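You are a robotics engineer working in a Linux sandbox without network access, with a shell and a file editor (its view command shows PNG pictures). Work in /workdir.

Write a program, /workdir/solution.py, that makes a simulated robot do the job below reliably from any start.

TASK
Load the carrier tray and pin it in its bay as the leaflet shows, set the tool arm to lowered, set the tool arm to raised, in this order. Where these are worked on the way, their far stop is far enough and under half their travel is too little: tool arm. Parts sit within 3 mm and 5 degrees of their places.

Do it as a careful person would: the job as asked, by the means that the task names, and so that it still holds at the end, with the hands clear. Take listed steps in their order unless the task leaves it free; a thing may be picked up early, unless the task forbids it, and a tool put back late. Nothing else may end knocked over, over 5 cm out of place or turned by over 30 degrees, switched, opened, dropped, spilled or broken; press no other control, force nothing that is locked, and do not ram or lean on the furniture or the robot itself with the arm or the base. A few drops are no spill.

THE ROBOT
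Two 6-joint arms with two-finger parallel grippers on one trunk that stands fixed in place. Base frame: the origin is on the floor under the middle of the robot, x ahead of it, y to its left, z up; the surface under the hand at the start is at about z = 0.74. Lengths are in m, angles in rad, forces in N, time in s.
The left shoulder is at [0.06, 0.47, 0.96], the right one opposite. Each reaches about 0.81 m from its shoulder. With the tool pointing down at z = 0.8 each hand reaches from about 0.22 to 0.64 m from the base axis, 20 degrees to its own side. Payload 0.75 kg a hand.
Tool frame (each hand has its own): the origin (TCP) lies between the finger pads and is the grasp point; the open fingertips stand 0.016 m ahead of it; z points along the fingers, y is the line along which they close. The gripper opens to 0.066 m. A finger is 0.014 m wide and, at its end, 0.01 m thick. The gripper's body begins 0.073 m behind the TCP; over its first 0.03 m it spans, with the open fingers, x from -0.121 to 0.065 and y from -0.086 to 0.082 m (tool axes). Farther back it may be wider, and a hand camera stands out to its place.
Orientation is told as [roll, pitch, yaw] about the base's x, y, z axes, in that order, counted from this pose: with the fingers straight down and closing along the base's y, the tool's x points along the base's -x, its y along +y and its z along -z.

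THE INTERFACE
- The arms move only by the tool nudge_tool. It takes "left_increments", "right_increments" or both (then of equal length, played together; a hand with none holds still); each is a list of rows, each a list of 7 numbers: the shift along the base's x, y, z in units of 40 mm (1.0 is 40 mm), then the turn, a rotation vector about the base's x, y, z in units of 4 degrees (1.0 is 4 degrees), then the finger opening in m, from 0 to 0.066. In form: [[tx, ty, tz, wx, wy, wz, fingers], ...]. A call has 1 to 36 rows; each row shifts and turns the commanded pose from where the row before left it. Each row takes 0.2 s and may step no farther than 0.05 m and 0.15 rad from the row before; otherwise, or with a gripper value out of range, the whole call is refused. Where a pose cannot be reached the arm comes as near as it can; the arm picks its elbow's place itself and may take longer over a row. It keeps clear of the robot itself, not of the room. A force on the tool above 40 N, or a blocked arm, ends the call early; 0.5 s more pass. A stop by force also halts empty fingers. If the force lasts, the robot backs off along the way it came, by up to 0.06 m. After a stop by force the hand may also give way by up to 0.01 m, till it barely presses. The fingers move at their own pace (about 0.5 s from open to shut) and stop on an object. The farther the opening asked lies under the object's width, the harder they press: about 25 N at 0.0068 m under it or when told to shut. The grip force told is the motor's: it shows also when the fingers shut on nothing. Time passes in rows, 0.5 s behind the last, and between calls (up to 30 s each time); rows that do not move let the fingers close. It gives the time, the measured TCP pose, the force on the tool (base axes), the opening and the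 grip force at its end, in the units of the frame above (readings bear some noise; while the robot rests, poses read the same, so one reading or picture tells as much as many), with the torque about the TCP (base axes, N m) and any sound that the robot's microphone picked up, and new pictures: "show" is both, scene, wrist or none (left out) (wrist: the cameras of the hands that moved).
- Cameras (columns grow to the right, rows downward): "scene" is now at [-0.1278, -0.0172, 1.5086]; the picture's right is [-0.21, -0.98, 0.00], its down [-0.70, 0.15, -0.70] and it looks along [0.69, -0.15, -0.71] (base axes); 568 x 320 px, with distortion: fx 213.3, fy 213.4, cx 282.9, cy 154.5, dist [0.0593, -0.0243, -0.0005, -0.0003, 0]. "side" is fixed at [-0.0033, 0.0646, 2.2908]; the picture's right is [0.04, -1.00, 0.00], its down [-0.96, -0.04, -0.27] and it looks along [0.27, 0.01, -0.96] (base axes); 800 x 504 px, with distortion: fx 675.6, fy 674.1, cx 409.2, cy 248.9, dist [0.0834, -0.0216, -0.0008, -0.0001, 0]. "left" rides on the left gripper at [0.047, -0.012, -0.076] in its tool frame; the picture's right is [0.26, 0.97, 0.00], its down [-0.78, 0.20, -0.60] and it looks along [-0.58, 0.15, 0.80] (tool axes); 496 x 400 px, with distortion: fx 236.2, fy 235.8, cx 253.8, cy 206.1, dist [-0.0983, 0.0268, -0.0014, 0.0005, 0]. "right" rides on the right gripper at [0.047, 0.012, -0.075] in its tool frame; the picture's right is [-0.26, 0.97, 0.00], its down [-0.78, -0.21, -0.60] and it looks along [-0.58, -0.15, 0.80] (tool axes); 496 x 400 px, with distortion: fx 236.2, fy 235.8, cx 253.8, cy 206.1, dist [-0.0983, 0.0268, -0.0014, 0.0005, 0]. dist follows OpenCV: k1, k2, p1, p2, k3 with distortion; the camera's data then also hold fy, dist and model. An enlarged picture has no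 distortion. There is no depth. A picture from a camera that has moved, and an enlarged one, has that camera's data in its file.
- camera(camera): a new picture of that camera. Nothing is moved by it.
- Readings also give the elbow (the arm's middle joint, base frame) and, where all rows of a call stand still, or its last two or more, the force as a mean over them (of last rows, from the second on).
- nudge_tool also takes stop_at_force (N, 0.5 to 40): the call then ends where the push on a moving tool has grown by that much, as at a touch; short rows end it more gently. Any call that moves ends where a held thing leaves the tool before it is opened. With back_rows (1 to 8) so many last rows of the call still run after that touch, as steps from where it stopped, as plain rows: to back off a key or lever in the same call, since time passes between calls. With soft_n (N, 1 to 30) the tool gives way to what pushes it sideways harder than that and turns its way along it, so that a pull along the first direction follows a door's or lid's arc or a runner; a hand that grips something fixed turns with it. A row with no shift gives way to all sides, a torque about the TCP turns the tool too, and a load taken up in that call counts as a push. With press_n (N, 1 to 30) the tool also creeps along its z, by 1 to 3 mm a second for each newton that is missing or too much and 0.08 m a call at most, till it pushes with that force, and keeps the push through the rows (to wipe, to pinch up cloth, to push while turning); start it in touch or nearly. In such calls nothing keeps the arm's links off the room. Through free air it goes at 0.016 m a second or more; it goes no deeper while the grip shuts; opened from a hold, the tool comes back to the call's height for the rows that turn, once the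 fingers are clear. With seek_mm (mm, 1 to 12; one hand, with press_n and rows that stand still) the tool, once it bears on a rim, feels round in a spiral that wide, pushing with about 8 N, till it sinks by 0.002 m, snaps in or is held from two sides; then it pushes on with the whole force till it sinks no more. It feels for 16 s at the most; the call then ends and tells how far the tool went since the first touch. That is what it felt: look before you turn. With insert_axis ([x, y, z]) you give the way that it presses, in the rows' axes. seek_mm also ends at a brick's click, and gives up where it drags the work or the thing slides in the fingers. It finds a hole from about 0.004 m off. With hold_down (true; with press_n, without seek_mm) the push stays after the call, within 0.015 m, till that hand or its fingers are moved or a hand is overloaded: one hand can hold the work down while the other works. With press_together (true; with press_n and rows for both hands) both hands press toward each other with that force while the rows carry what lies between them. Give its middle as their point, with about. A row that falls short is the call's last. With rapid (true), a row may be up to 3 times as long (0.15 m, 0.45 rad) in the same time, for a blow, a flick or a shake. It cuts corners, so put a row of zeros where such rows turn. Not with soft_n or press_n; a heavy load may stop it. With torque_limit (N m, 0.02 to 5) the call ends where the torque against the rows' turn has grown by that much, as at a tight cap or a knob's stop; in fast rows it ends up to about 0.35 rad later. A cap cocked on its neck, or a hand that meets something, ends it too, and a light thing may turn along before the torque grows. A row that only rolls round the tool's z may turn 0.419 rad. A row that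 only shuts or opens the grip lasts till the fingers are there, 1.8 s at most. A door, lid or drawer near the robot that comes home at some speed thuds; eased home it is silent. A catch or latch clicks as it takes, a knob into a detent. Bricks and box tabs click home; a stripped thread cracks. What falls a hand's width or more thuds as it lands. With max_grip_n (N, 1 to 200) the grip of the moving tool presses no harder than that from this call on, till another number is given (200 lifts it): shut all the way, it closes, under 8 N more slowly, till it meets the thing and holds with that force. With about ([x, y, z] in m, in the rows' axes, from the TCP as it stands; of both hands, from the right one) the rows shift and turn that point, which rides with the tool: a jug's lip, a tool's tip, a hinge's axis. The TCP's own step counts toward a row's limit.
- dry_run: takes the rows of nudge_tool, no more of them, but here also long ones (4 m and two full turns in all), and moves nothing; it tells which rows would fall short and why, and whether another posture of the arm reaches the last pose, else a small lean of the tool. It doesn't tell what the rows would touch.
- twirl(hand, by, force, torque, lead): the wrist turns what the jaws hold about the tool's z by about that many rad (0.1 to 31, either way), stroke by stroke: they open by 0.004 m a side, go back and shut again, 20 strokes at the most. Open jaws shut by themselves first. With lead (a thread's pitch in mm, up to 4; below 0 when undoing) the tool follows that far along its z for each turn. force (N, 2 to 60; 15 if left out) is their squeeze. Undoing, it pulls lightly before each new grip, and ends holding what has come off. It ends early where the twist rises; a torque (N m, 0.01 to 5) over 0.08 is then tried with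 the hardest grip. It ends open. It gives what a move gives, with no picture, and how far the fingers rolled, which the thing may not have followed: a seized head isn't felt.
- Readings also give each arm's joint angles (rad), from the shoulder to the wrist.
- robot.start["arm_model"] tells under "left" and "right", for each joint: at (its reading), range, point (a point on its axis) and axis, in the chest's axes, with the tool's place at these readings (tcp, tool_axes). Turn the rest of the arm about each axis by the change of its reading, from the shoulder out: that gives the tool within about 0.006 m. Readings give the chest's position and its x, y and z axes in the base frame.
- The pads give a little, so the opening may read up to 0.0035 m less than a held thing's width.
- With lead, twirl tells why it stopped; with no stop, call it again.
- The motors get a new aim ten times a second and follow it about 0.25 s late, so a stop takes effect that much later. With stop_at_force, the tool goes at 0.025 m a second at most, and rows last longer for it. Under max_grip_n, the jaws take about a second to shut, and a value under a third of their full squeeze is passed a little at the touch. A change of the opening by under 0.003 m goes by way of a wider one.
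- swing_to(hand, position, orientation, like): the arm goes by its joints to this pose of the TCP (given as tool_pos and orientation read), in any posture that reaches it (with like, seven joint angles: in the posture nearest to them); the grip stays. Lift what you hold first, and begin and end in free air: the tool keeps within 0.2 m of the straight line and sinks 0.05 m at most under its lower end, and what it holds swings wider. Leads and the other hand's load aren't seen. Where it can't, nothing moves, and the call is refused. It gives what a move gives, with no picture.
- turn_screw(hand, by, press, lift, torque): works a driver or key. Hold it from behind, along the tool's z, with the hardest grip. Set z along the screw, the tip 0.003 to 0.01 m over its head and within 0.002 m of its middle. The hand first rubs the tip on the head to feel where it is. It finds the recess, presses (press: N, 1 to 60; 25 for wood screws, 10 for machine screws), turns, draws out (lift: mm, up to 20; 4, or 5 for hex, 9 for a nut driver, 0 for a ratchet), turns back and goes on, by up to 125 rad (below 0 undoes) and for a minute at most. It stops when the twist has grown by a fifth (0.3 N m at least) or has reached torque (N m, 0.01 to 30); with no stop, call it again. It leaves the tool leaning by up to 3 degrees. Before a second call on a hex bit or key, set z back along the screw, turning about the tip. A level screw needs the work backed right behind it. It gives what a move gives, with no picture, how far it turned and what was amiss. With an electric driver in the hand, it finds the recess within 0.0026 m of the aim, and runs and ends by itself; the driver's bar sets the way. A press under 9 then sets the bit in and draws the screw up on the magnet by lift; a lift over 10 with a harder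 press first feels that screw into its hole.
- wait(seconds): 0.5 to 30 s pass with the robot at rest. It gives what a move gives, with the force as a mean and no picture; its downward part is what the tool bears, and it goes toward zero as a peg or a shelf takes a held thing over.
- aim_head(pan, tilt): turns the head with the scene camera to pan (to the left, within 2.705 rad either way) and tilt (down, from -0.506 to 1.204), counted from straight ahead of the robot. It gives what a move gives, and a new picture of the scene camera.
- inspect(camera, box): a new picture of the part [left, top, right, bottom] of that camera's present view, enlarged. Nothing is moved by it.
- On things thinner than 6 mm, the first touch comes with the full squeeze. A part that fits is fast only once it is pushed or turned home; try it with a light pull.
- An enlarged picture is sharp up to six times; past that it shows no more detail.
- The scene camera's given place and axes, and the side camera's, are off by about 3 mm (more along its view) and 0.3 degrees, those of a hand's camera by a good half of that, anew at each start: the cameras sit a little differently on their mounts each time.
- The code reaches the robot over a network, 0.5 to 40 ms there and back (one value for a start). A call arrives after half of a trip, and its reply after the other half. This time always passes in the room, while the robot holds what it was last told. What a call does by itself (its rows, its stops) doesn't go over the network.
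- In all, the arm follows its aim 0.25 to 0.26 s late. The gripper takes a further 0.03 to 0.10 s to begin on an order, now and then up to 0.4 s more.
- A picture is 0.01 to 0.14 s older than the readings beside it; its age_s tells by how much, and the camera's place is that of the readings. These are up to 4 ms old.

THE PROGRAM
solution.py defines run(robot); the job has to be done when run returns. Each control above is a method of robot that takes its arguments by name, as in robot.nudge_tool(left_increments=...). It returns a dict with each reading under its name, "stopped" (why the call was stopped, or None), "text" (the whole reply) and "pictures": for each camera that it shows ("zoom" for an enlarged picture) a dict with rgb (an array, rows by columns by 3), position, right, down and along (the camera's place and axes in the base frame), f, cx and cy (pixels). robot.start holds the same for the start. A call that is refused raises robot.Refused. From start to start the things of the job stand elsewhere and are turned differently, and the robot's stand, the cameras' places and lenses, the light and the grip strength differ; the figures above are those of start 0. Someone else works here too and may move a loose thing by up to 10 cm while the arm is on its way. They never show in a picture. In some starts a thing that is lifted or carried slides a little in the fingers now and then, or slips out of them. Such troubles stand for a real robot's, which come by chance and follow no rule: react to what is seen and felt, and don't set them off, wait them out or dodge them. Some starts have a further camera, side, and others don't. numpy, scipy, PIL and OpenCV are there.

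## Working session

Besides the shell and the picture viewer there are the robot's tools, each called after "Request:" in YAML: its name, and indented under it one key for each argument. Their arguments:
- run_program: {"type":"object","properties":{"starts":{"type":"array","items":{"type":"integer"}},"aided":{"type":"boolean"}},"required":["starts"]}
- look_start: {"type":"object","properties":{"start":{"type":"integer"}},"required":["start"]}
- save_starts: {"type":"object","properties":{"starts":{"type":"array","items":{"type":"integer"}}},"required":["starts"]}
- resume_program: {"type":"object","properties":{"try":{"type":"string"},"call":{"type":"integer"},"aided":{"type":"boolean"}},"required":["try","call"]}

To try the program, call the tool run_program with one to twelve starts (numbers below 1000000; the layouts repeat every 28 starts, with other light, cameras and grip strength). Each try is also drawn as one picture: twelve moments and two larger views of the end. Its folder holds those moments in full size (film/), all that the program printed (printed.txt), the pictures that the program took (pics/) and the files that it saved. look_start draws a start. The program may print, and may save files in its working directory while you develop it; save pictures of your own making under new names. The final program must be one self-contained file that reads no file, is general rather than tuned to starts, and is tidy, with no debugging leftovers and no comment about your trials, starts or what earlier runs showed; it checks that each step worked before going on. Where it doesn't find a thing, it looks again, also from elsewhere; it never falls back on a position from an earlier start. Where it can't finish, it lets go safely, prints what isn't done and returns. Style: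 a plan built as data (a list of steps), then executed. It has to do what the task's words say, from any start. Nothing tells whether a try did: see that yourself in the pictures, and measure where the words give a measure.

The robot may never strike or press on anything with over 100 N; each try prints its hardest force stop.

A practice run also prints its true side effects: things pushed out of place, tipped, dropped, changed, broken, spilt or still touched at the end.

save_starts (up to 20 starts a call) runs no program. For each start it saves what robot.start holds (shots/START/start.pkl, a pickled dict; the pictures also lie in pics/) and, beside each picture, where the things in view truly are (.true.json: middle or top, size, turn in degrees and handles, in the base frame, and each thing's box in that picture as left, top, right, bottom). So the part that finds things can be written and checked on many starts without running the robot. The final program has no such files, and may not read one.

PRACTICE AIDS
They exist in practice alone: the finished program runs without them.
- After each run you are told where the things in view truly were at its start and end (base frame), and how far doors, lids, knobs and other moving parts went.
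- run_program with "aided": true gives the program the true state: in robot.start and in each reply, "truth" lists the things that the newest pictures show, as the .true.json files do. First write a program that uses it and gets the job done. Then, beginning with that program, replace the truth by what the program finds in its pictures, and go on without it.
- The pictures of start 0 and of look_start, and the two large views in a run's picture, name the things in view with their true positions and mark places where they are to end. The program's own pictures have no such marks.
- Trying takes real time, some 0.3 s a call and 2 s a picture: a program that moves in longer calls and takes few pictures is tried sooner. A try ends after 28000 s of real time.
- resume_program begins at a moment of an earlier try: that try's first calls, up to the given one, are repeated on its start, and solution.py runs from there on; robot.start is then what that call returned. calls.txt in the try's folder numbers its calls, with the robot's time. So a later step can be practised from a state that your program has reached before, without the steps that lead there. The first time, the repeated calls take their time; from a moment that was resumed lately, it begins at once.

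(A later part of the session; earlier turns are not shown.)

```bash
cd /workdir; cat src/c_vision.py src/d_arm.py
```

```text
# ---------------------------------------------------------------- finding shapes in pictures

@dataclass
class Match:
    frame: np.ndarray       # the thing's pose
    score: float            # the share of its visible outline that lies on edges of the picture
    seen: float             # the share of its outline that is in view
    doubt: np.ndarray       # the covariance of the pose's shift and turn


def frame_of(picture):
    """The camera's pose as it is told with a picture."""
    axes = np.array([picture["right"], picture["down"], picture["along"]]).T
    return pose(picture["position"], Rotation.from_matrix(axes).as_matrix())


class View:
    """A picture with its camera's pose, and the solids that may stand in the way."""

    def __init__(self, picture, frame, solids=()):
        self.frame = frame
        self.focal = np.array([picture["f"], picture.get("fy", picture["f"])])
        self.centre = np.array([picture["cx"], picture["cy"]])
        self.bend = np.array(picture.get("dist", [0, 0]))[:2]
        self.rgb, self.solids = picture["rgb"], list(solids)
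        self.size = np.array(self.rgb.shape[1::-1])
        red, green, blue = cv2.GaussianBlur(self.rgb.astype(np.float32), (0, 0), 0.7).transpose(2, 0, 1)
        total = red + green + blue + 45
        light = 0.55 * total ** 0.3
        self.layers = np.dstack([-light, 1.8 * (red - green) / total, 3.0 * (blue - green) / total,
                                 3.0 * (red - blue) / total, light, light])

    def among(self, solids):
        view = copy.copy(self)
        view.solids = self.solids + solids
        return view

    def box_round(self, points, least):
        """The part of the picture, at least so wide, that holds these points."""
        pixels = self.project(points)
        half = self.size / 2 * np.clip((np.ptp(pixels, axis=0) / self.size).max(), least / self.size[0], 1)
        centre = ((pixels.min(0) + pixels.max(0)) / 2).clip(half, self.size - half)
        return np.r_[centre - half, centre + half].round().astype(int).tolist()

    def project(self, points):
        local = carry(inverse(self.frame), points)
        flat = local[..., :2] / np.maximum(local[..., 2:], 1e-3)
        square = np.minimum((flat ** 2).sum(-1, keepdims=True), 3.0)
        return self.centre + self.focal * flat * (1 + self.bend[0] * square + self.bend[1] * square ** 2)

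    def rays(self, pixels):
        flat = target = (np.asarray(pixels, float) - self.centre) / self.focal
        for _ in range(5):
            square = (flat ** 2).sum(-1, keepdims=True)
            flat = target / (1 + self.bend[0] * square + self.bend[1] * square ** 2)
        return unit(np.concatenate([flat, np.ones_like(flat[..., :1])], -1) @ self.frame[:3, :3].T)

    def on_level(self, pixels, z):
        rays = self.rays(pixels)
        return self.frame[:3, 3] + rays * (z - self.frame[2, 3]) / np.minimum(rays[..., 2:], -0.05)

    def holds(self, pixels, margin=2):
        return ((pixels >= margin) & (pixels < self.size - 1 - margin)).all(-1)

    def outline(self, shape, frame, clip=True):
        """A shape's visible outline: points in the room, pixels, outward normals in the picture, kinds."""
        eye = self.frame[:3, 3]
        points, along, out, kinds = shape.outline(carry(inverse(frame), eye))
        points, along, out = carry(frame, points), along @ frame[:3, :3].T, out @ frame[:3, :3].T
        pixels = self.project(points)
        normals = unit(self.project(points + along * 1e-4) - pixels)[:, ::-1] * (1, -1)
        normals *= np.sign((normals * (self.project(points + out * 1e-4) - pixels)).sum(1, keepdims=True))
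        keep = self.holds(pixels) if clip else np.ones(len(points), bool)
        if clip and keep.any():
            keep[keep] = ~hidden(self.solids, points[keep], eye)
        return points[keep], pixels[keep], normals[keep], kinds[keep]

    def edges_near(self, pixels, normals, kinds, reach):
        """The offset of the best edge along each normal, and its strength from 0 to 1."""
        steps = np.arange(-reach - 1, reach + 1.01, 0.5)
        spots = (pixels[:, None] + normals[:, None] * steps[:, None]).astype(np.float32)
        profile = np.zeros(spots.shape[:2], np.float32)
        for kind in np.unique(kinds):
            rows = kinds == kind
            profile[rows] = cv2.remap(np.ascontiguousarray(self.layers[..., kind]), spots[rows], None,
                                      cv2.INTER_LINEAR, borderMode=cv2.BORDER_REPLICATE)
        fall = profile[:, :-2] - profile[:, 2:]
        fall = np.where((kinds == ANY)[:, None], np.abs(fall), fall)
        before, here, after = fall[:, :-2], fall[:, 1:-1], fall[:, 2:]
        steps = steps[2:-2]
        merit = np.where((here >= before) & (here > after), np.maximum(here, 0), 0) * np.exp(-0.5 * (steps / reach) ** 2)
        best, rows = merit.argmax(1), np.arange(len(pixels))
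        before, here, after = before[rows, best], here[rows, best], after[rows, best]
        offsets = steps[best] + 0.25 * np.clip((after - before) / np.maximum(2 * here - before - after, 1e-6), -1, 1)
        here = np.where(merit[rows, best] > 0, here, 0)
        return offsets, here ** 2 / (here ** 2 + 0.025 ** 2)

    def sample(self, image, points):
        pixels = np.rint(self.project(points)).astype(int).clip(0, self.size - 1)
        return image[pixels[..., 1], pixels[..., 0]]

    def stands_out(self, kind, width):
        """How much each pixel has more of this kind than what lies around it."""
        return cv2.morphologyEx(np.ascontiguousarray(self.layers[..., kind]), cv2.MORPH_TOPHAT, np.ones((width, width)))

    def slopes(self, blur):
        """The direction in which each layer rises, as complex numbers no longer than 1."""
        soft = cv2.GaussianBlur(self.layers, (0, 0), blur)
        slope = (np.gradient(soft, axis=1) + 1j * np.gradient(soft, axis=0)).astype(np.complex64)
        slope[[0, -1]] = slope[:, [0, -1]] = 0
        return slope / np.sqrt(np.abs(slope) ** 2 + (0.025 / blur) ** 2)

    def search(self, shape, attitudes, spots, blur, count=1, spacing=0.01):
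        """Tries the shape in every attitude at every spot, and gives the best poses that lie apart."""
        if not len(spots):
            return []
        slopes, middle = self.slopes(blur), spots.mean(0)
        outlines = [self.outline(shape, pose(middle) @ attitude, clip=False) for attitude in attitudes]
        points, _, normals, kinds = (np.concatenate(part) for part in zip(*outlines))
        inward = (-normals[:, 0] + 1j * normals[:, 1]).astype(np.complex64)
        sizes = np.array([len(outline[0]) for outline in outlines])
        pixels = self.project(spots)
        cells = np.unique(pixels // (0.04 * self.focal), axis=0, return_inverse=True)[1].ravel()
        merits = np.zeros((len(spots), len(attitudes)), np.float32)
        for cell in range(cells.max() + 1):
            rows = np.flatnonzero(cells == cell)
            centre = spots[rows].mean(0)
            drawn = np.rint(self.project(points - middle + centre)).astype(np.int32)
            moved = np.rint(pixels[rows] - self.project(centre)).astype(np.int32)[:, None]
            across, down = ((drawn[:, k] + moved[..., k]).clip(0, self.size[k] - 1) for k in (0, 1))
            fall = (slopes.take((down * self.size[0] + across) * slopes.shape[2] + kinds) * inward).real
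            merits[rows] = np.add.reduceat(np.where(kinds == ANY, np.abs(fall) - 0.2, fall), sizes.cumsum() - sizes, 1) / sizes
        found, axes = [], np.array(attitudes)[:, :3, :3]
        while len(found) < count and merits.max() > 0.2:
            row, column = np.unravel_index(merits.argmax(), merits.shape)
            found.append(pose(spots[row]) @ attitudes[column])
            alike = (axes * axes[column]).sum((1, 2)) > 1 + 2 * np.cos(20 * DEG)
            merits[np.ix_(np.linalg.norm(spots - spots[row], axis=1) < spacing, alike)] = 0
        return found

    def fit(self, shape, frame, slack, reaches=(6, 4, 3, 2, 2), prior=None, axes=None):
        """Moves a shape onto the picture's edges. slack: how far it may be off the prior (m, rad), along the axes."""
        prior = frame if prior is None else prior
        axes = np.eye(3) if axes is None else axes
        stiffness = np.kron(np.eye(2), axes.T) / np.array(slack)[:, None]
        grain = max(1.0, self.focal[0] / 900)
        for reach in reaches:
            points, pixels, normals, kinds = self.outline(shape, frame)
            if len(points) < 8:
                return Match(frame, 0.0, 0.0, np.eye(6))
            offsets, strength = self.edges_near(pixels, normals, kinds, round(reach * grain))
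            middle = carry(frame, shape.middle)
            pull = np.stack([((self.project(points + axis * 1e-5) - pixels) * normals).sum(1) / 1e-5 for axis in np.eye(3)], 1)
            rates = np.c_[pull, np.cross(points - middle, pull)]
            away = stiffness @ np.r_[middle - carry(prior, shape.middle), turn_of(frame @ inverse(prior))]
            step = np.zeros(6)
            for spread in np.array([0.8, 0.5, 0.35, 0.3]) * reach * grain:
                weights = strength / (1 + ((offsets - rates @ step) / spread) ** 2) ** 2
                doubt = np.linalg.inv((rates.T * weights) @ rates + stiffness.T @ stiffness)
                step = doubt @ ((rates.T * weights) @ offsets - stiffness.T @ away)
            frame = pose(middle + step[:3], turn(step[3:])) @ pose(-middle) @ frame
        misses = (offsets - rates @ step) / grain
        whole = len(self.outline(shape, frame, clip=False)[0])
        return Match(frame, float(np.mean(strength * np.exp(-0.5 * misses ** 2))), len(points) / whole, doubt)

    def settle(self, shape, frames, slack, axes, prior=None):
        """Fits a shape from these poses, and then from poses round the best, lest it stay on a neighbouring edge."""
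        def best_of(starts, *rivals):
            matches = [*rivals, *(self.fit(shape, start, slack, (3, 2, 2, 2), prior, axes) for start in starts)]
            return max(matches, key=lambda match: match.score)

        best = best_of(frames[:1])
        if best.score < 0.6:
            best = best_of(frames[1:], best)
        for size in (4, 2, 1, 1) if best.score < 0.6 else (1.5, 1):
            if best.score < 0.75:
                middle, side = carry(best.frame, shape.middle), axes[:, 1]
                sight = unit(middle - self.frame[:3, 3])
                ways = np.zeros((4, 6))
                ways[:3, :3], ways[3, 3:] = MM * np.array([0.5 * np.cross(sight, side), sight, 0.4 * side]), 2 * DEG * side
                mixes = np.vstack([np.eye(4), -np.eye(4), corners((-1, -1, 0, -1), (1, 1, 0, 1))[[0, 1, 4, 5, 8, 9, 12, 13]]])
                best = best_of([pose(middle) @ motion(size * mix @ ways) @ pose(-middle) @ best.frame for mix in mixes], best)
        return best


# ---------------------------------------------------------------- the arms

SHOULDER = np.array([0.06, 0.47, 0.96])
UPPER_ARM, CROOK, FOREARM, HAND = 0.30594, 0.1962, 0.3, 0.1997
LOWEST = np.array([-2.0, -1.5, 0.55, -2.97, 0.25, -2.97])       # joint ranges, short of stops and singular postures
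HIGHEST = np.array([2.0, 1.15, 3.0, 2.97, 2.12, 2.97])
LEVERS = np.array([0.6, 0.6, 0.4, 0.25, 0.25, 0.13])            # how far each joint moves the hand, m per rad
POINTING_DOWN = np.diag([-1.0, 1.0, -1.0])
WIDE, SHUT = 0.066, 0.0008      # the fingers' widest gap, and the gap under which they hold nothing
GRIP_TOLERANCE = 0.0045         # between a thing's width and the fingers' gap
JOINT_SLOP = 0.0007


def links(side, joints):
    """The forearm's frame at the wrist and the tool's frame, for any number of postures. side is 1 on the left."""
    waist, shoulder, elbow, twist, pitch, roll = np.moveaxis(joints, -1, 0)
    base = pose(SHOULDER * (1, side, 1)) @ spin(EZ, -side * waist)
    wrist = base @ spin(EY, shoulder + CROOK) @ shift(z=UPPER_ARM) @ spin(EY, elbow - CROOK) @ shift(z=FOREARM)
    return wrist, wrist @ spin(EZ, -side * twist) @ spin(EY, pitch) @ spin(EZ, -side * roll) @ shift(z=HAND)


def postures(side, tools):
    """The joint angles for tool frames, with the elbow up; NaN where the wrist is out of reach."""
    x, y, z = np.moveaxis(tools[..., :3, 3] - HAND * tools[..., :3, 2] - SHOULDER * (1, side, 1), -1, 0)
    out, waist = np.hypot(x, y), np.arctan2(y, x)
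    cosine = (UPPER_ARM ** 2 + out ** 2 + z ** 2 - FOREARM ** 2) / (2 * UPPER_ARM * np.hypot(out, z))
    upper = np.arctan2(out, z) - np.arccos(cosine.clip(-1, 1))
    fore = np.arctan2(out - UPPER_ARM * np.sin(upper), z - UPPER_ARM * np.cos(upper)) % (2 * np.pi)
    rest = spin(EY, -fore) @ spin(EZ, -waist) @ tools
    joints = np.stack([-side * waist, upper - CROOK, fore - upper + CROOK,
                       -side * np.arctan2(rest[..., 1, 2], rest[..., 0, 2]), np.arccos(rest[..., 2, 2].clip(-1, 1)),
                       -side * np.arctan2(rest[..., 2, 1], -rest[..., 2, 0])], -1)
    return np.where(cosine[..., None] < 1, joints, np.nan)


@cache
def hand_balls(side):
    """Balls (x, y, z, radius) that cover the shut hand, in the tool's frame, and how far each moves with the opening."""
    finger = [(2, 11.5, 4.5), (4, 2, 5.5), (7, -8, 6.5), (9, -20, 8.5), (12, -33, 11), (14, -48, 13)]
    fingers = [(a * x, b * radius, z, radius) for x, z, radius in finger for a in (1, -1) for b in (1, -1)]
    rail = [(x, y, z, 14) for x in (-16, 16) for y in np.linspace(-71, 71, 7) for z in (-87, -104)]
    cameras = [(52, -14 * side, -81, 14), (32, -10 * side, -85, 9), (-33, 0, -93, 13), (-55, 0, -124, 20), (-86, 0, -117, 24)]
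    cameras += [(x, y, z, 9) for x, z in ((-101, -95), (-112, -112)) for y in (-14, 14)]
    wrist = [(-12, 0, -115, 32), (0, 0, -152, 35), (0, 0, -178, 35), (0, 0, -204, 37)]
    balls = np.array(fingers + rail + cameras + wrist) * MM
    return balls, np.sign(balls[:, 1]) / 2 * (np.arange(len(balls)) < len(fingers))


FOREARM_BALLS = np.array([(0, 0, -40, 40), (0, 0, -75, 40), *((0, 0, -back, 45) for back in (120, 170, 220, 280))]) * MM


class Arm:
    """One arm. Its frames are true ones: they allow for the errors of its readings as far as these are known."""

    def __init__(self, robot, name):
        self.robot, self.name, self.side = robot, name, 1 if name == "left" else -1
        self.errors = np.zeros(15)          # of the joint readings, of the shoulder's place and of the camera's mount
        self.margin = 0.04                  # how far the hand may be from where it is reckoned to be
        self.sag, self.drag = np.zeros(6), np.zeros(6)      # learnt additions to the way each joint trails its aim
        self.aim, self.opening = None, WIDE
        self.load = self.grasp = self.hold = None       # the thing in the fingers, how it was taken, its pose in the tool's frame
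        self.read(robot.start)
        self.lens = robot.start["pictures"][name]
        self.mount = inverse(links(self.side, self.joints)[1]) @ frame_of(self.lens)
        self.parked = postures(self.side, pose((0.22, 0.62 * self.side, 1.12), POINTING_DOWN))

    def read(self, reply):
        joints = np.delete(reply[f"{self.name}_joint angles"], 2)
        places = links(self.side, joints + 1e-4 * np.vstack([np.zeros(6), np.eye(6)]))[1][:, :3, 3]
        self.joints = joints + np.linalg.pinv((places[1:] - places[0]).T / 1e-4) @ (reply[f"{self.name}_tool_pos"] - places[0])
        self.gap, self.force = reply[f"{self.name}_finger_gap"], np.array(reply[f"{self.name}_wrist_force"])

    def frames(self, joints, errors=None):
        errors = self.errors if errors is None else errors
        return [pose(errors[6:9]) @ frame for frame in links(self.side, joints + errors[:6])]

    def camera(self, joints, errors):
        return self.frames(joints, errors)[1] @ self.mount @ motion(errors[9:])

    @property
    def tool(self):
        return self.frames(self.joints)[1]

    @property
    def grip_axes(self):
        return level_axes(self.tool[:3, 1])

    @property
    def gripping(self):
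        return self.gap > SHUT and abs(self.gap - self.grasp.width) < GRIP_TOLERANCE

    def solve(self, tools):
        joints = postures(self.side, pose(-self.errors[6:9]) @ tools) - self.errors[:6]
        return np.where(((joints > LOWEST - 0.05) & (joints < HIGHEST + 0.05)).all(-1, keepdims=True), joints, np.nan)

    def balls(self, joints, opening, extra=()):
        """The centres and radii of the balls that cover forearm, hand and any extra ones fixed to the tool."""
        (hand, spread), extra = hand_balls(self.side), np.reshape(extra, (-1, 4))
        (wrist, tool), opened = self.frames(joints), hand[:, :3] + np.multiply.outer(opening, np.outer(spread, EY))
        centres = [local @ np.swapaxes(frame[..., :3, :3], -1, -2) + frame[..., None, :3, 3]
                   for local, frame in ((FOREARM_BALLS[:, :3], wrist), (opened, tool), (extra[:, :3], tool))]
        return np.concatenate(centres, -2), np.r_[FOREARM_BALLS[:, 3], hand[:, 3], extra[:, 3]] + self.margin

    def look(self, points=None):
        """A picture of the hand's camera, enlarged round these points if there are any."""
        half = max(self.gap / MM / 2 - 0.5, 0)
        finger = np.array([(a * x, half + y, z) for x, thick, z in ((7, 11, 17), (30, 23, -50), (30, 23, -73))
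                           for a in (1, -1) for y in (0, thick)]) * MM
        fingers = [Solid(finger * (1, side, 1)).at(self.tool) for side in (1, -1)]
        camera = self.camera(self.joints, self.errors)
        if points is None:
            return View(self.robot.camera(camera=self.name)["pictures"][self.name], camera, fingers)
        picture = self.robot.inspect(camera=self.name, box=View(self.lens, camera).box_round(points, 160))["pictures"]["zoom"]
        aside = inverse(self.camera(self.joints, np.zeros(15))) @ frame_of(picture)
        return View(picture, camera @ pose(rotation=aside[:3, :3]), fingers)

    def lag(self, joints, sense):
        """How far a joint's aim has to lie from it against weight and friction, while it moves in this sense."""
        out = np.sin(joints[1] + CROOK)
        sag = np.array([0, -0.0134 - 0.017 * out, -0.007, 0, 0.002, 0]) + self.sag
        drag = np.array([0.0025, 0.0145 + 0.009 * out, 0.01, 0.0035, 0.004, 0.004]) + self.drag
        return sag + sense * drag.clip(0.0005, 0.04)

    def swing(self, joints):
        """Goes by the joints to a posture. After that the commanded pose is known."""
        joints = joints + self.lag(joints, 0)
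        aim = links(self.side, joints)[1]
        orientation = Rotation.from_matrix(aim[:3, :3] @ POINTING_DOWN).as_euler("xyz")
        self.aim = None
        self.heed(self.robot.swing_to(hand=self.name, position=aim[:3, 3].tolist(), orientation=orientation.tolist(),
                                      like=np.insert(joints, 2, 0).tolist()))
        self.aim = aim

    def heed(self, reply):
        self.read(reply)
        if reply["stopped"]:
            self.aim = None
            raise Trouble(f"the {self.name} arm was stopped: {reply['stopped']}")

    def send(self, rows):
        for first in range(0, len(rows), 36):
            self.heed(self.robot.nudge_tool(**{f"{self.name}_increments": rows[first:first + 36]}))

    def follow(self, path, learn=True):
        """Runs through postures, one a row, with each joint aimed ahead by its lag, and learns from the miss."""
        if np.isnan(path).any():
            raise Trouble(f"the {self.name} arm can't reach there")
        if self.aim is None:
            self.swing(self.joints)
        rows, trailing, aims = [], self.joints, []
        for joints in path:
            trailing = trailing.clip(joints - JOINT_SLOP, joints + JOINT_SLOP)
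            sense = (joints - trailing) / JOINT_SLOP
            aims.append(joints + self.lag(joints, sense))
        aims = [self.aim, *links(self.side, np.array(aims))[1]]
        for before, after in zip(aims, aims[1:]):
            move, twist = after[:3, 3] - before[:3, 3], turn_of(after @ inverse(before))
            parts = int(max(np.linalg.norm(move) / 0.049, np.linalg.norm(twist) / 0.147)) + 1
            rows += [[*(move / 0.04 / parts).tolist(), *(twist / (4 * DEG) / parts).tolist(), self.opening]] * parts
        self.aim = None
        self.send(rows + [[0] * 6 + [self.opening]])
        self.aim = aims[-1]
        miss = learn * (path[-1] - self.joints).clip(-0.03, 0.03)
        self.sag, self.drag = self.sag + 0.35 * miss, self.drag + 0.2 * sense * miss

    def line(self, stops, pace):
        """The postures along straight lines from the tool's present pose through these, so far apart."""
        path, start = [], self.tool
        for stop in stops:
            distance, angle = apart(start, stop)
            count = int((distance + 0.1 * angle) / pace) + 1
            path += [between(start, stop, (k + 1) / count) for k in range(count)]
            start = stop
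        path = self.solve(np.array(path))
        if not np.abs(np.diff(np.vstack([self.joints, path]), axis=0)).max() < 1:
            raise Trouble(f"the {self.name} arm can't go straight there")
        return path

    def go(self, *stops, pace=0.008, learn=True):
        """Goes straight through tool poses."""
        self.follow(self.line(stops, pace), learn)

    def approach(self, goal, way, points, within):
        """Comes to a pose along a short way, with every joint moving steadily in one sense so that friction
        holds it back alike each time, till these points of the tool lie within so much of their places."""
        start, end = self.line([pose(-way) @ goal], 1)[-1], self.line([goal], 1)[-1]
        start = start - np.where(end > start, 0.003, -0.003)
        for _ in range(3):
            misses = carry(self.tool, points) - carry(goal, points)
            misses -= 0.6 * np.outer(misses @ unit(way), unit(way))
            if np.linalg.norm(misses, axis=1).max() > within:
                count = int(np.linalg.norm((start - self.joints) * LEVERS) / 0.006) + 2
                self.follow(np.vstack([np.linspace(self.joints, start, count)[1:], np.linspace(start, end, 4)]))

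    def relax(self):
        """Aims the joints at where they are, so that the hand neither presses nor springs on when it opens."""
        self.follow(self.joints[None], learn=False)

    def grip(self, *openings):
        self.opening = openings[-1]
        self.send([[0] * 6 + [opening] for opening in openings + openings[-1:]])

    def release(self, opening):
        """Eases the squeeze before the fingers part, lest they flick a light thing over."""
        eased = max(self.gap - 0.001, 0.0032)
        self.grip(*[eased] * 3, *[min(eased + 0.004, WIDE)] * 3, opening, opening)


class Head:
    """The scene camera."""

    def __init__(self, robot):
        self.robot, self.errors = robot, np.zeros(6)
        self.told = self.overview = None

    def camera(self, told, errors):
        return pose(told[:3, 3] + errors[:3], turn(errors[3:]) @ told[:3, :3])

    def view(self, picture):
        self.told = frame_of(picture)
        return View(picture, self.camera(self.told, self.errors))

    def aim(self, pan):
        self.overview = self.view(self.robot.aim_head(pan=pan, tilt=0.9)["pictures"]["scene"])

    def look(self, points):
        return self.view(self.robot.inspect(camera="scene", box=self.overview.box_round(points, 96))["pictures"]["zoom"])
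```

```bash
cd /workdir; cat src/e_room.py
```

```text
# ---------------------------------------------------------------- the things, and room to move among them

BENCH = 0.74
BENCH_FRONT = -0.3                              # along the bay's y
PLATE = 0.010                                   # the bay's plate over the bench
TRAY_TOP, TONGUE, SEAT, PIN_SEAT = 0.024, 0.010, 0.012, -0.009      # heights over the tray's foot
BITE = 0.016                                    # from the tool's origin to its fingertips
STAND_OFF = 0.055                               # a grasp is looked at from this far back


def blocks(*spans):
    """Boxes from rows of (x0, x1, y0, y1, z0, z1) in mm, each as a frame and half its sizes."""
    return [(pose(span.mean(1)), (span[:, 1] - span[:, 0]) / 2) for span in np.reshape(spans, (-1, 3, 2)) * MM]


def placed(frame, boxes):
    return [(frame @ centre, half) for centre, half in boxes]


def solids_of(boxes):
    return [Solid(corners(-half, half)).at(centre) for centre, half in boxes]


def clearance(boxes, centres, radii):
    """The least distance between the boxes and each set of balls."""
    def nearest(points):
        beyond = (np.abs(points @ frames[:, axis, :3].T + frames[:, axis, 3]) - halves[:, axis] for axis in range(3))
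        return np.sqrt(sum(np.maximum(part, 0) ** 2 for part in beyond).min(1))

    frames = np.array([inverse(centre) for centre, _ in boxes], np.float32)
    halves = np.array([half for _, half in boxes], np.float32)
    flat = centres.reshape(-1, 3).astype(np.float32)
    distances = np.concatenate([nearest(points) for points in np.array_split(flat, len(flat) // 2000 + 1)])
    return (distances.reshape(centres.shape[:-1]) - radii).min(-1)


@dataclass(eq=False)
class Grasp:
    frame: np.ndarray       # the tool's pose in the thing's frame
    width: float            # the thing's width between the fingers
    opening: float
    cost: float
    fine: bool = False      # whether it is fit for putting the thing in its final place
    swivels: bool = False   # whether the thing may turn in the fingers about its upright
    retreat: np.ndarray = None      # the way off the thing, in its frame; straight back along the fingers if not given

    def back(self, share=1.0):
        """The tool's pose in the thing's frame, so far along the way off it."""
        return pose(share * (-STAND_OFF * self.frame[:3, 2] if self.retreat is None else self.retreat)) @ self.frame


def grasp_at(centre, closing, tilt, bite):
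    """Fingertips so far past a point, closing along this heading; a positive tilt leans the hand to its camera's side."""
    return (pose(np.array(centre) * MM) @ spin(EZ, (closing - 90) * DEG) @ pose(rotation=POINTING_DOWN)
            @ spin(EY, -tilt * DEG) @ shift(z=bite * MM - BITE))


def both_ways(*angles):
    return sorted({sign * angle for angle in angles for sign in (1, -1)})


def coil_grasps():
    """By the ring's faces or edges, by the bar's ends or sides, and by the end post. Tilts past 75 degrees serve a lying coil."""
    for closing, tilt, bite in itertools.product((0, 180), both_ways(0, 15, 30, 45, 55, 65, 75, 85, 105), (9, 4, 1, -2)):
        if bite > 0 or abs(tilt) > 60:
            cost = min(abs(tilt - 10), 60) / 30 + (9 - bite) / 4 + (tilt < 0) + 3 * (bite < 0)
            yield Grasp(grasp_at((19.6, 0, 53.5), closing, tilt, bite), 0.0065, 0.022, cost, bite == 9 and 0 <= tilt <= 30)
    for closing, tilt in itertools.product((90, 270), both_ways(0, 15, 30, 45, 55, 65)):
        yield Grasp(grasp_at((19.6, 0, 53.5), closing, tilt, 7), 0.017, 0.034, 1.5 + abs(tilt - 10) / 30)
    for closing, tilt in itertools.product((0, 180), both_ways(20, 30, 40, 50, 60, 85, 100)):
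        yield Grasp(grasp_at((0, 0, 6), closing, tilt, 1 if abs(tilt) > 60 else -1), 0.046, 0.06, 3.5)
    for side, end, tilt in itertools.product((1, -1), (1, -1), (30, 40, 50, 60)):
        if end < 0 or tilt > 30:
            yield Grasp(grasp_at((13 * end, 0, 7), 180 - 90 * side, -side * end * tilt, 0), 0.0076, 0.022, 3.0)
    for closing, tilt, height in itertools.product(range(0, 360, 15), both_ways(45, 50, 55, 62), (22, 31)):
        frame = grasp_at((-19.6, 0, height), closing, tilt, 5)
        if frame[0, 2] > -0.25:
            yield Grasp(frame, 0.003, 0.018, 6.0, swivels=True)


def pin_grasps():
    """By the head of a standing pin, and by the head or the shaft of a lying one."""
    for closing, tilt in itertools.product(range(0, 360, 30), both_ways(0, 15, 30, 45)):
        yield Grasp(grasp_at((0, 0, 31), closing, tilt, 8), 0.02, 0.036, abs(tilt - 25) / 25, tilt >= 15)
    for closing, tilt in itertools.product((0, 180), both_ways(45, 55, 70, 90, 110)):
        yield Grasp(grasp_at((0, 0, 30), closing, tilt, 4), 0.02, 0.036, 1.5, tilt in (45, 55))
        yield Grasp(grasp_at((0, 0, 34), closing, tilt, 3), 0.02, 0.029, 3.0, tilt in (45, 55))
        if abs(tilt) > 60:
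            yield Grasp(grasp_at((0, 0, 9), closing, tilt, 4), 0.0078, 0.02, 5.0)


def knob_grasps():
    for closing, tilt in itertools.product((90, 270), both_ways(0, 10, 20, 30, 40)):
        yield Grasp(grasp_at((0, -97, 23), closing, tilt, 9), 0.0295, 0.046, abs(tilt) / 20, True)


def sliding_grasps():
    """Grasps of the knob that can be left without rising into the tool arm's head."""
    for grasp, side in itertools.product(knob_grasps(), (1, -1)):
        if side * grasp.frame[0, 2] < 0.01:
            yield replace(grasp, retreat=np.array([0.04 * side, 0, 0.01]))
    for closing, tilt in itertools.product((0, 180), (0, -10, -20, -30)):
        yield Grasp(grasp_at((0, -97, 25), closing, tilt, 7), 0.0175, 0.036, 0.5, True, retreat=np.array([0, -0.04, 0.02]))


def handle_grasps():
    for (centre, along), tilt, yaw, flip in itertools.product((((169.5, 0, 198), 90), ((140, -28.6, 198), 0)),
                                                              range(-90, 91, 15), (0, 20, -20, 40, -40), (0, np.pi)):
        frame = grasp_at(centre, along + 90, 0, 16) @ spin(EX, tilt * DEG) @ spin(EY, yaw * DEG) @ spin(EZ, flip)
        yield Grasp(frame @ shift(z=0.002), 0.0136, 0.036, abs(yaw) / 25 + (90 - abs(tilt)) / 90, True)


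@dataclass(eq=False)
class Kind:
    name: str
    shape: Shape            # for measuring
    sketch: Shape           # fewer points, for searching
    boxes: list             # what it fills
    balls: list = ()        # (x, y, z, radius) in mm: what it fills while it is carried
    grasps: list = ()
    marks: list = ()        # points that tell whether it is in its place; the first lies in its most striking part
    rests: list = ()        # the ways in which it can stand or lie on a level surface, each in all its headings
    colour: int = ANY       # of that part


def resting(mark, height, angle, step=6):
    """A thing that is tipped by an angle and raised by a height, in all headings round one of its points."""
    rest = shift(z=height * MM) @ spin(EX, angle * DEG)
    return spin(EZ, np.arange(0, 360, step) * DEG) @ pose(carry(rest, mark) * (-1, -1, 0)) @ rest


COIL_BALLS = [(x, 0, z, 7) for x in (-18, -6, 6, 18) for z in (7, 20, 35)] + [(19.6, 0, 56, 11)]
COIL_MARKS = np.array([(19.6, 0, 52.5), (-23, 0, 0), (23, 0, 0)]) * MM
RING = np.array([(19.6, y, z) for y in (-5.5, 5.5) for z in (47.5, 52.5, 57.5)] + [(19.6, y, 62) for y in (-3.9, 0, 3.9)]) * MM
COILS = {colour: Kind(f"{name} coil", coil_shape(colour, 2), coil_shape(colour, 5),
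                      blocks((16, 23, -9, 9, 38, 67), (-23, 23, -4, 4, 0, 41)), COIL_BALLS, list(coil_grasps()), COIL_MARKS,
                      [resting(COIL_MARKS[0], *way) for way in ((0, 0), (3.8, 85), (3.8, -85))], colour)
         for colour, name in ((RED, "red"), (DARK, "black"), (BLUE, "blue"))}
PIN_MARKS = np.array([(0, 0, 31), (0, 0, 0)]) * MM
PIN = Kind("pin", pin_shape(1.5), pin_shape(3), blocks((-10, 10, -10, 10, 19, 41), (-4, 4, -4, 4, 0, 19)),
           [(0, 0, 5, 5), (0, 0, 24, 12), (0, 0, 34, 12)], list(pin_grasps()), PIN_MARKS,
           [resting(PIN_MARKS[0], 0, 0, 360), resting(PIN_MARKS[0], 10, 90)], RED)
TRAY = Kind("tray", tray_shape(3.5), tray_shape(14),
            blocks((-9, 9, -112, -82, 10, 36), (-98, 98, -46, 46, 0, 24), (-18, 18, -160, -46, 0, 10)),
            [(x, y, 12, 12) for x in np.linspace(-88, 88, 9) for y in (-36, -12, 12, 36)]
            + [(x, y, 9, 9) for x in (-10, 10) for y in range(-152, -50, 20)], list(knob_grasps()),
            np.array([(0, -141.6, 0), (-98, 46, 0), (98, 46, 0)]) * MM)
HEAD = Kind("tool arm", head_shape(4), head_shape(10),
            blocks((102, 179, -38, 38, 189, 207), (-75, 104, -39, 39, 189, 205), (-67, 101, -35, 35, 182, 191),
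                   (-40, 40, -29, 29, 203, 231), *((x + 14, x + 25, y - 5.5, y + 5.5, 163, 184) for x, y in POCKETS)),
            grasps=list(handle_grasps()), marks=[(0, 0, 0)])
BAY = Kind("bay", bay_shape(5), bay_shape(14),
           blocks((-119, 119, -248, 62, 0, 10), (-113, -99, -62, 58, 10, 23), (99, 113, -62, 58, 10, 23), (-113, 113, 47, 58, 10, 23),
                  (-113, -104, -80, -62, 10, 23), (104, 113, -80, -62, 10, 23), (-68, 68, 62, 160, 0, 18), (-207, -158, -233, -200, 0, 16)))
TOWER = blocks((-40, 40, 85, 130, 0, 370), (-46, 46, -40, 130, 298, 370), (-72, -46, -36, 36, 298, 370), (-22, 32, -22, 30, 203, 495))
RACK = Kind("rack", rack_shape(4), rack_shape(12), blocks((-70, 70, -68, 68, 0, 21)))
LEAFLET = Kind("leaflet", leaflet_shape(8), leaflet_shape(20), blocks((-212, 212, -3, 308, -70, 3)))
SURROUNDINGS = blocks((-75, 1500, -1500, 1500, 500, 740), (-300, 165, -600, 600, 500, 840), (-300, 60, -300, 300, 840, 1700),
                      (-30, 150, 380, 560, 840, 1010), (-30, 150, -560, -380, 840, 1010))
UNSURVEYED = blocks((0, 900, -900, 900, 740, 820))
BACK_OF_BENCH = blocks((-900, 900, 260, 900, 0, 700), (345, 900, 150, 260, 0, 135))


@dataclass(eq=False)
class Thing:
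    kind: Kind
    frame: np.ndarray
    score: float = 1.0
    checked: bool = False       # whether a hand's camera has seen it
    snug: bool = False          # whether it sits in one of the tray's sockets

    @property
    def boxes(self):
        return placed(self.frame, self.kind.boxes)

    @property
    def corners(self):
        return np.vstack([carry(centre, corners(-half, half)) for centre, half in self.boxes])

    @property
    def mark(self):
        return carry(self.frame, self.kind.marks[0])

    @property
    def upright(self):
        return lean(self.frame) < 0.3

    @property
    def doubtful(self):
        return not self.checked and (self.score < 0.72 or not self.upright)

    def off(self, frame):
        """How far it lies from this pose."""
        return np.linalg.norm(carry(self.frame, self.kind.marks) - carry(frame, self.kind.marks), axis=1).max()

    @property
    def middle(self):
        return carry(self.frame, self.kind.shape.middle)


def carried(balls, frame):
    balls = np.array(balls, float) * MM
    return np.c_[carry(frame, balls[:, :3]), balls[:, 3]]


def strain(joints):
    """How awkward postures are; infinite for those out of range."""
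    room = np.minimum(joints - LOWEST, HIGHEST - joints)
    costs = (np.maximum(1 - room / (0.3, 0.2, 0.4, 0.2, 0.35, 0.2), 0) ** 2).sum(-1) + 0.15 * np.abs(joints[..., 3])
    return np.where((room > 0).all(-1), costs, np.inf)


def efforts(arms, frames, grasps, lift, boxes=None):
    """What it costs each arm to take or leave a thing at each pose by each grasp; infinite where it can't be done."""
    if len(frames) > 60:
        return np.concatenate([efforts(arms, frames[k:k + 60], grasps, lift, boxes) for k in range(0, len(frames), 60)], 1)
    tools = np.asarray(frames)[:, None, None] @ np.array([[grasp.back(share) for share in (0, 0.5, 1, 0)] for grasp in grasps])
    tools[:, :, -1, 2, 3] += lift
    table = []
    for arm in arms:
        joints = arm.solve(tools)
        costs = np.where(np.ptp(joints, axis=-2).max(-1) < 0.9, strain(joints).max(-1), np.inf)
        able = np.isfinite(costs)
        if boxes and able.any():
            openings = np.array([[grasp.opening] for grasp in grasps])[np.nonzero(able)[1]]
            gaps = clearance(boxes, *arm.balls(joints[able], openings)).min(-1)
            costs[able] += np.where(gaps > 0.0012, np.maximum(0.012 - gaps, 0) / 0.005, np.inf)
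        table.append(costs + [grasp.cost / 2 for grasp in grasps])
    return np.array(table)


class Router:
    """Finds ways through the air for an arm with what it carries."""

    def __init__(self, arm, boxes, opening, extra=()):
        self.arm, self.boxes, self.opening, self.extra = arm, boxes, opening, extra

    def gaps(self, path):
        return clearance(self.boxes, *self.arm.balls(np.asarray(path), self.opening, self.extra))

    def cost(self, path, least):
        """A way's length, plus a charge for passing low or near things; infinite if it comes nearer than the least."""
        steps = np.linalg.norm(np.diff(path, axis=0) * LEVERS, axis=1)
        if not steps.max() < 0.05:
            return np.inf
        centres, radii = self.arm.balls(path, self.opening, self.extra)
        gaps, height = clearance(self.boxes, centres, radii), (centres[..., 2] - radii).min(-1) - BENCH
        charge = 30 * np.maximum(1 - gaps / 0.03, 0) ** 2 + 4 * np.clip((0.095 - height) / 0.02, 0, 1)
        return np.inf if gaps.min() < least else steps @ (1 + charge[1:])

    def retreats(self, joints):
        tool = self.arm.frames(joints)[1]
        moves = [(0, 0, 0.04), (0, 0, 0.09), (0, 0, 0.16), (-0.07, 0, 0.015), (-0.08, 0, 0.08), (-0.16, 0, 0.08), (0, 0.08, 0.03),
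                 (0, -0.08, 0.03), (-0.1, 0.12 * self.arm.side, 0.14), -0.06 * tool[:3, 2], -0.13 * tool[:3, 2]]
        return [joints] + [other for other in self.arm.solve(pose(np.array(moves)) @ tool) if np.abs(other - joints).max() < 1.2]

    def by_joints(self, start, goal):
        """The cheapest way of a few legs, each straight in the joints, or None."""
        def length(a, b):
            return np.linalg.norm((b - a) * LEVERS)

        def leg(a, b):
            return np.linspace(a, b, int(length(a, b) / 0.007) + 2)

        def leg_cost(a, b):
            key = a.tobytes() + b.tobytes()
            if key not in known:
                known[key] = self.cost(leg(a, b), least)
            return known[key]

        if np.isnan([start, goal]).any():
            return None
        known, least = {}, min(0.004, self.gaps([start, goal]).min() - 0.001)
        hub = postures(self.arm.side, pose((0.27, 0.26 * self.arm.side, 0.98), POINTING_DOWN))
        hub[5] = (start[5] + goal[5]) / 2
        ways = [[start, a, *middle, b, goal] for a in self.retreats(start) for b in self.retreats(goal) for middle in ([], [hub])]
        bounds = [leg_cost(*way[:2]) + sum(map(length, way[1:-2], way[2:-1])) + leg_cost(*way[-2:]) for way in ways]
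        best, lowest = None, np.inf
        for k in np.argsort(bounds)[:80]:
            if bounds[k] + 0.1 < lowest:
                cost = sum(map(leg_cost, ways[k], ways[k][1:]))
                best, lowest = (ways[k], cost) if cost < lowest else (best, lowest)
        return best and np.vstack([leg(a, b) for a, b in zip(best, best[1:])])

    def level(self, start, goal, hold):
        """The cheapest way that keeps the load level and at one height between two of its poses, or None."""
        def way(middle, angle, share):
            stops = np.array([(*start[:2, 3], 0), (*middle, share * angle), (*goal[:2, 3], angle)])
            steps = np.vstack([np.linspace(a, b, int(np.linalg.norm((b - a) * (1, 1, 0.2)) / 0.006) + 2) for a, b in zip(stops, stops[1:])])
            frames = pose(np.c_[steps[:, :2], np.full(len(steps), goal[2, 3])]) @ spin(EZ, heading(start) + steps[:, 2])
            return self.arm.solve(frames @ inverse(hold))

        short = heading(inverse(start) @ goal)
        middles = [start[:2, 3], goal[:2, 3], *((start[:2, 3] + goal[:2, 3]) / 2 + grid((-0.12, 0.13), (-0.12, 0.13), 0.08)[:, :2])]
        ways = [way(*choice) for choice in itertools.product(middles, (short, short - np.copysign(2 * np.pi, short)), (0, 0.5, 1))]
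        costs = [self.cost(path, 0.003) if np.isfinite(strain(path)).all() else np.inf for path in ways]
        return ways[np.argmin(costs)] if np.isfinite(min(costs)) else None

    def paced(self, path, fastest):
        """Picks a posture for each row, closer together near things and near the ends."""
        run = np.r_[0, np.linalg.norm(np.diff(path, axis=0) * LEVERS, axis=1).cumsum()]
        pace = np.minimum(0.008 + 0.5 * self.gaps(path).clip(0), 0.008 + 0.5 * np.minimum(run, run[-1] - run)).clip(0, fastest)
        rows = np.r_[0, (np.diff(run) / pace[1:]).cumsum()]
        marks = np.linspace(0, rows[-1], int(rows[-1]) + 2)[1:]
        return np.array([np.interp(marks, rows, column) for column in path.T]).T
```

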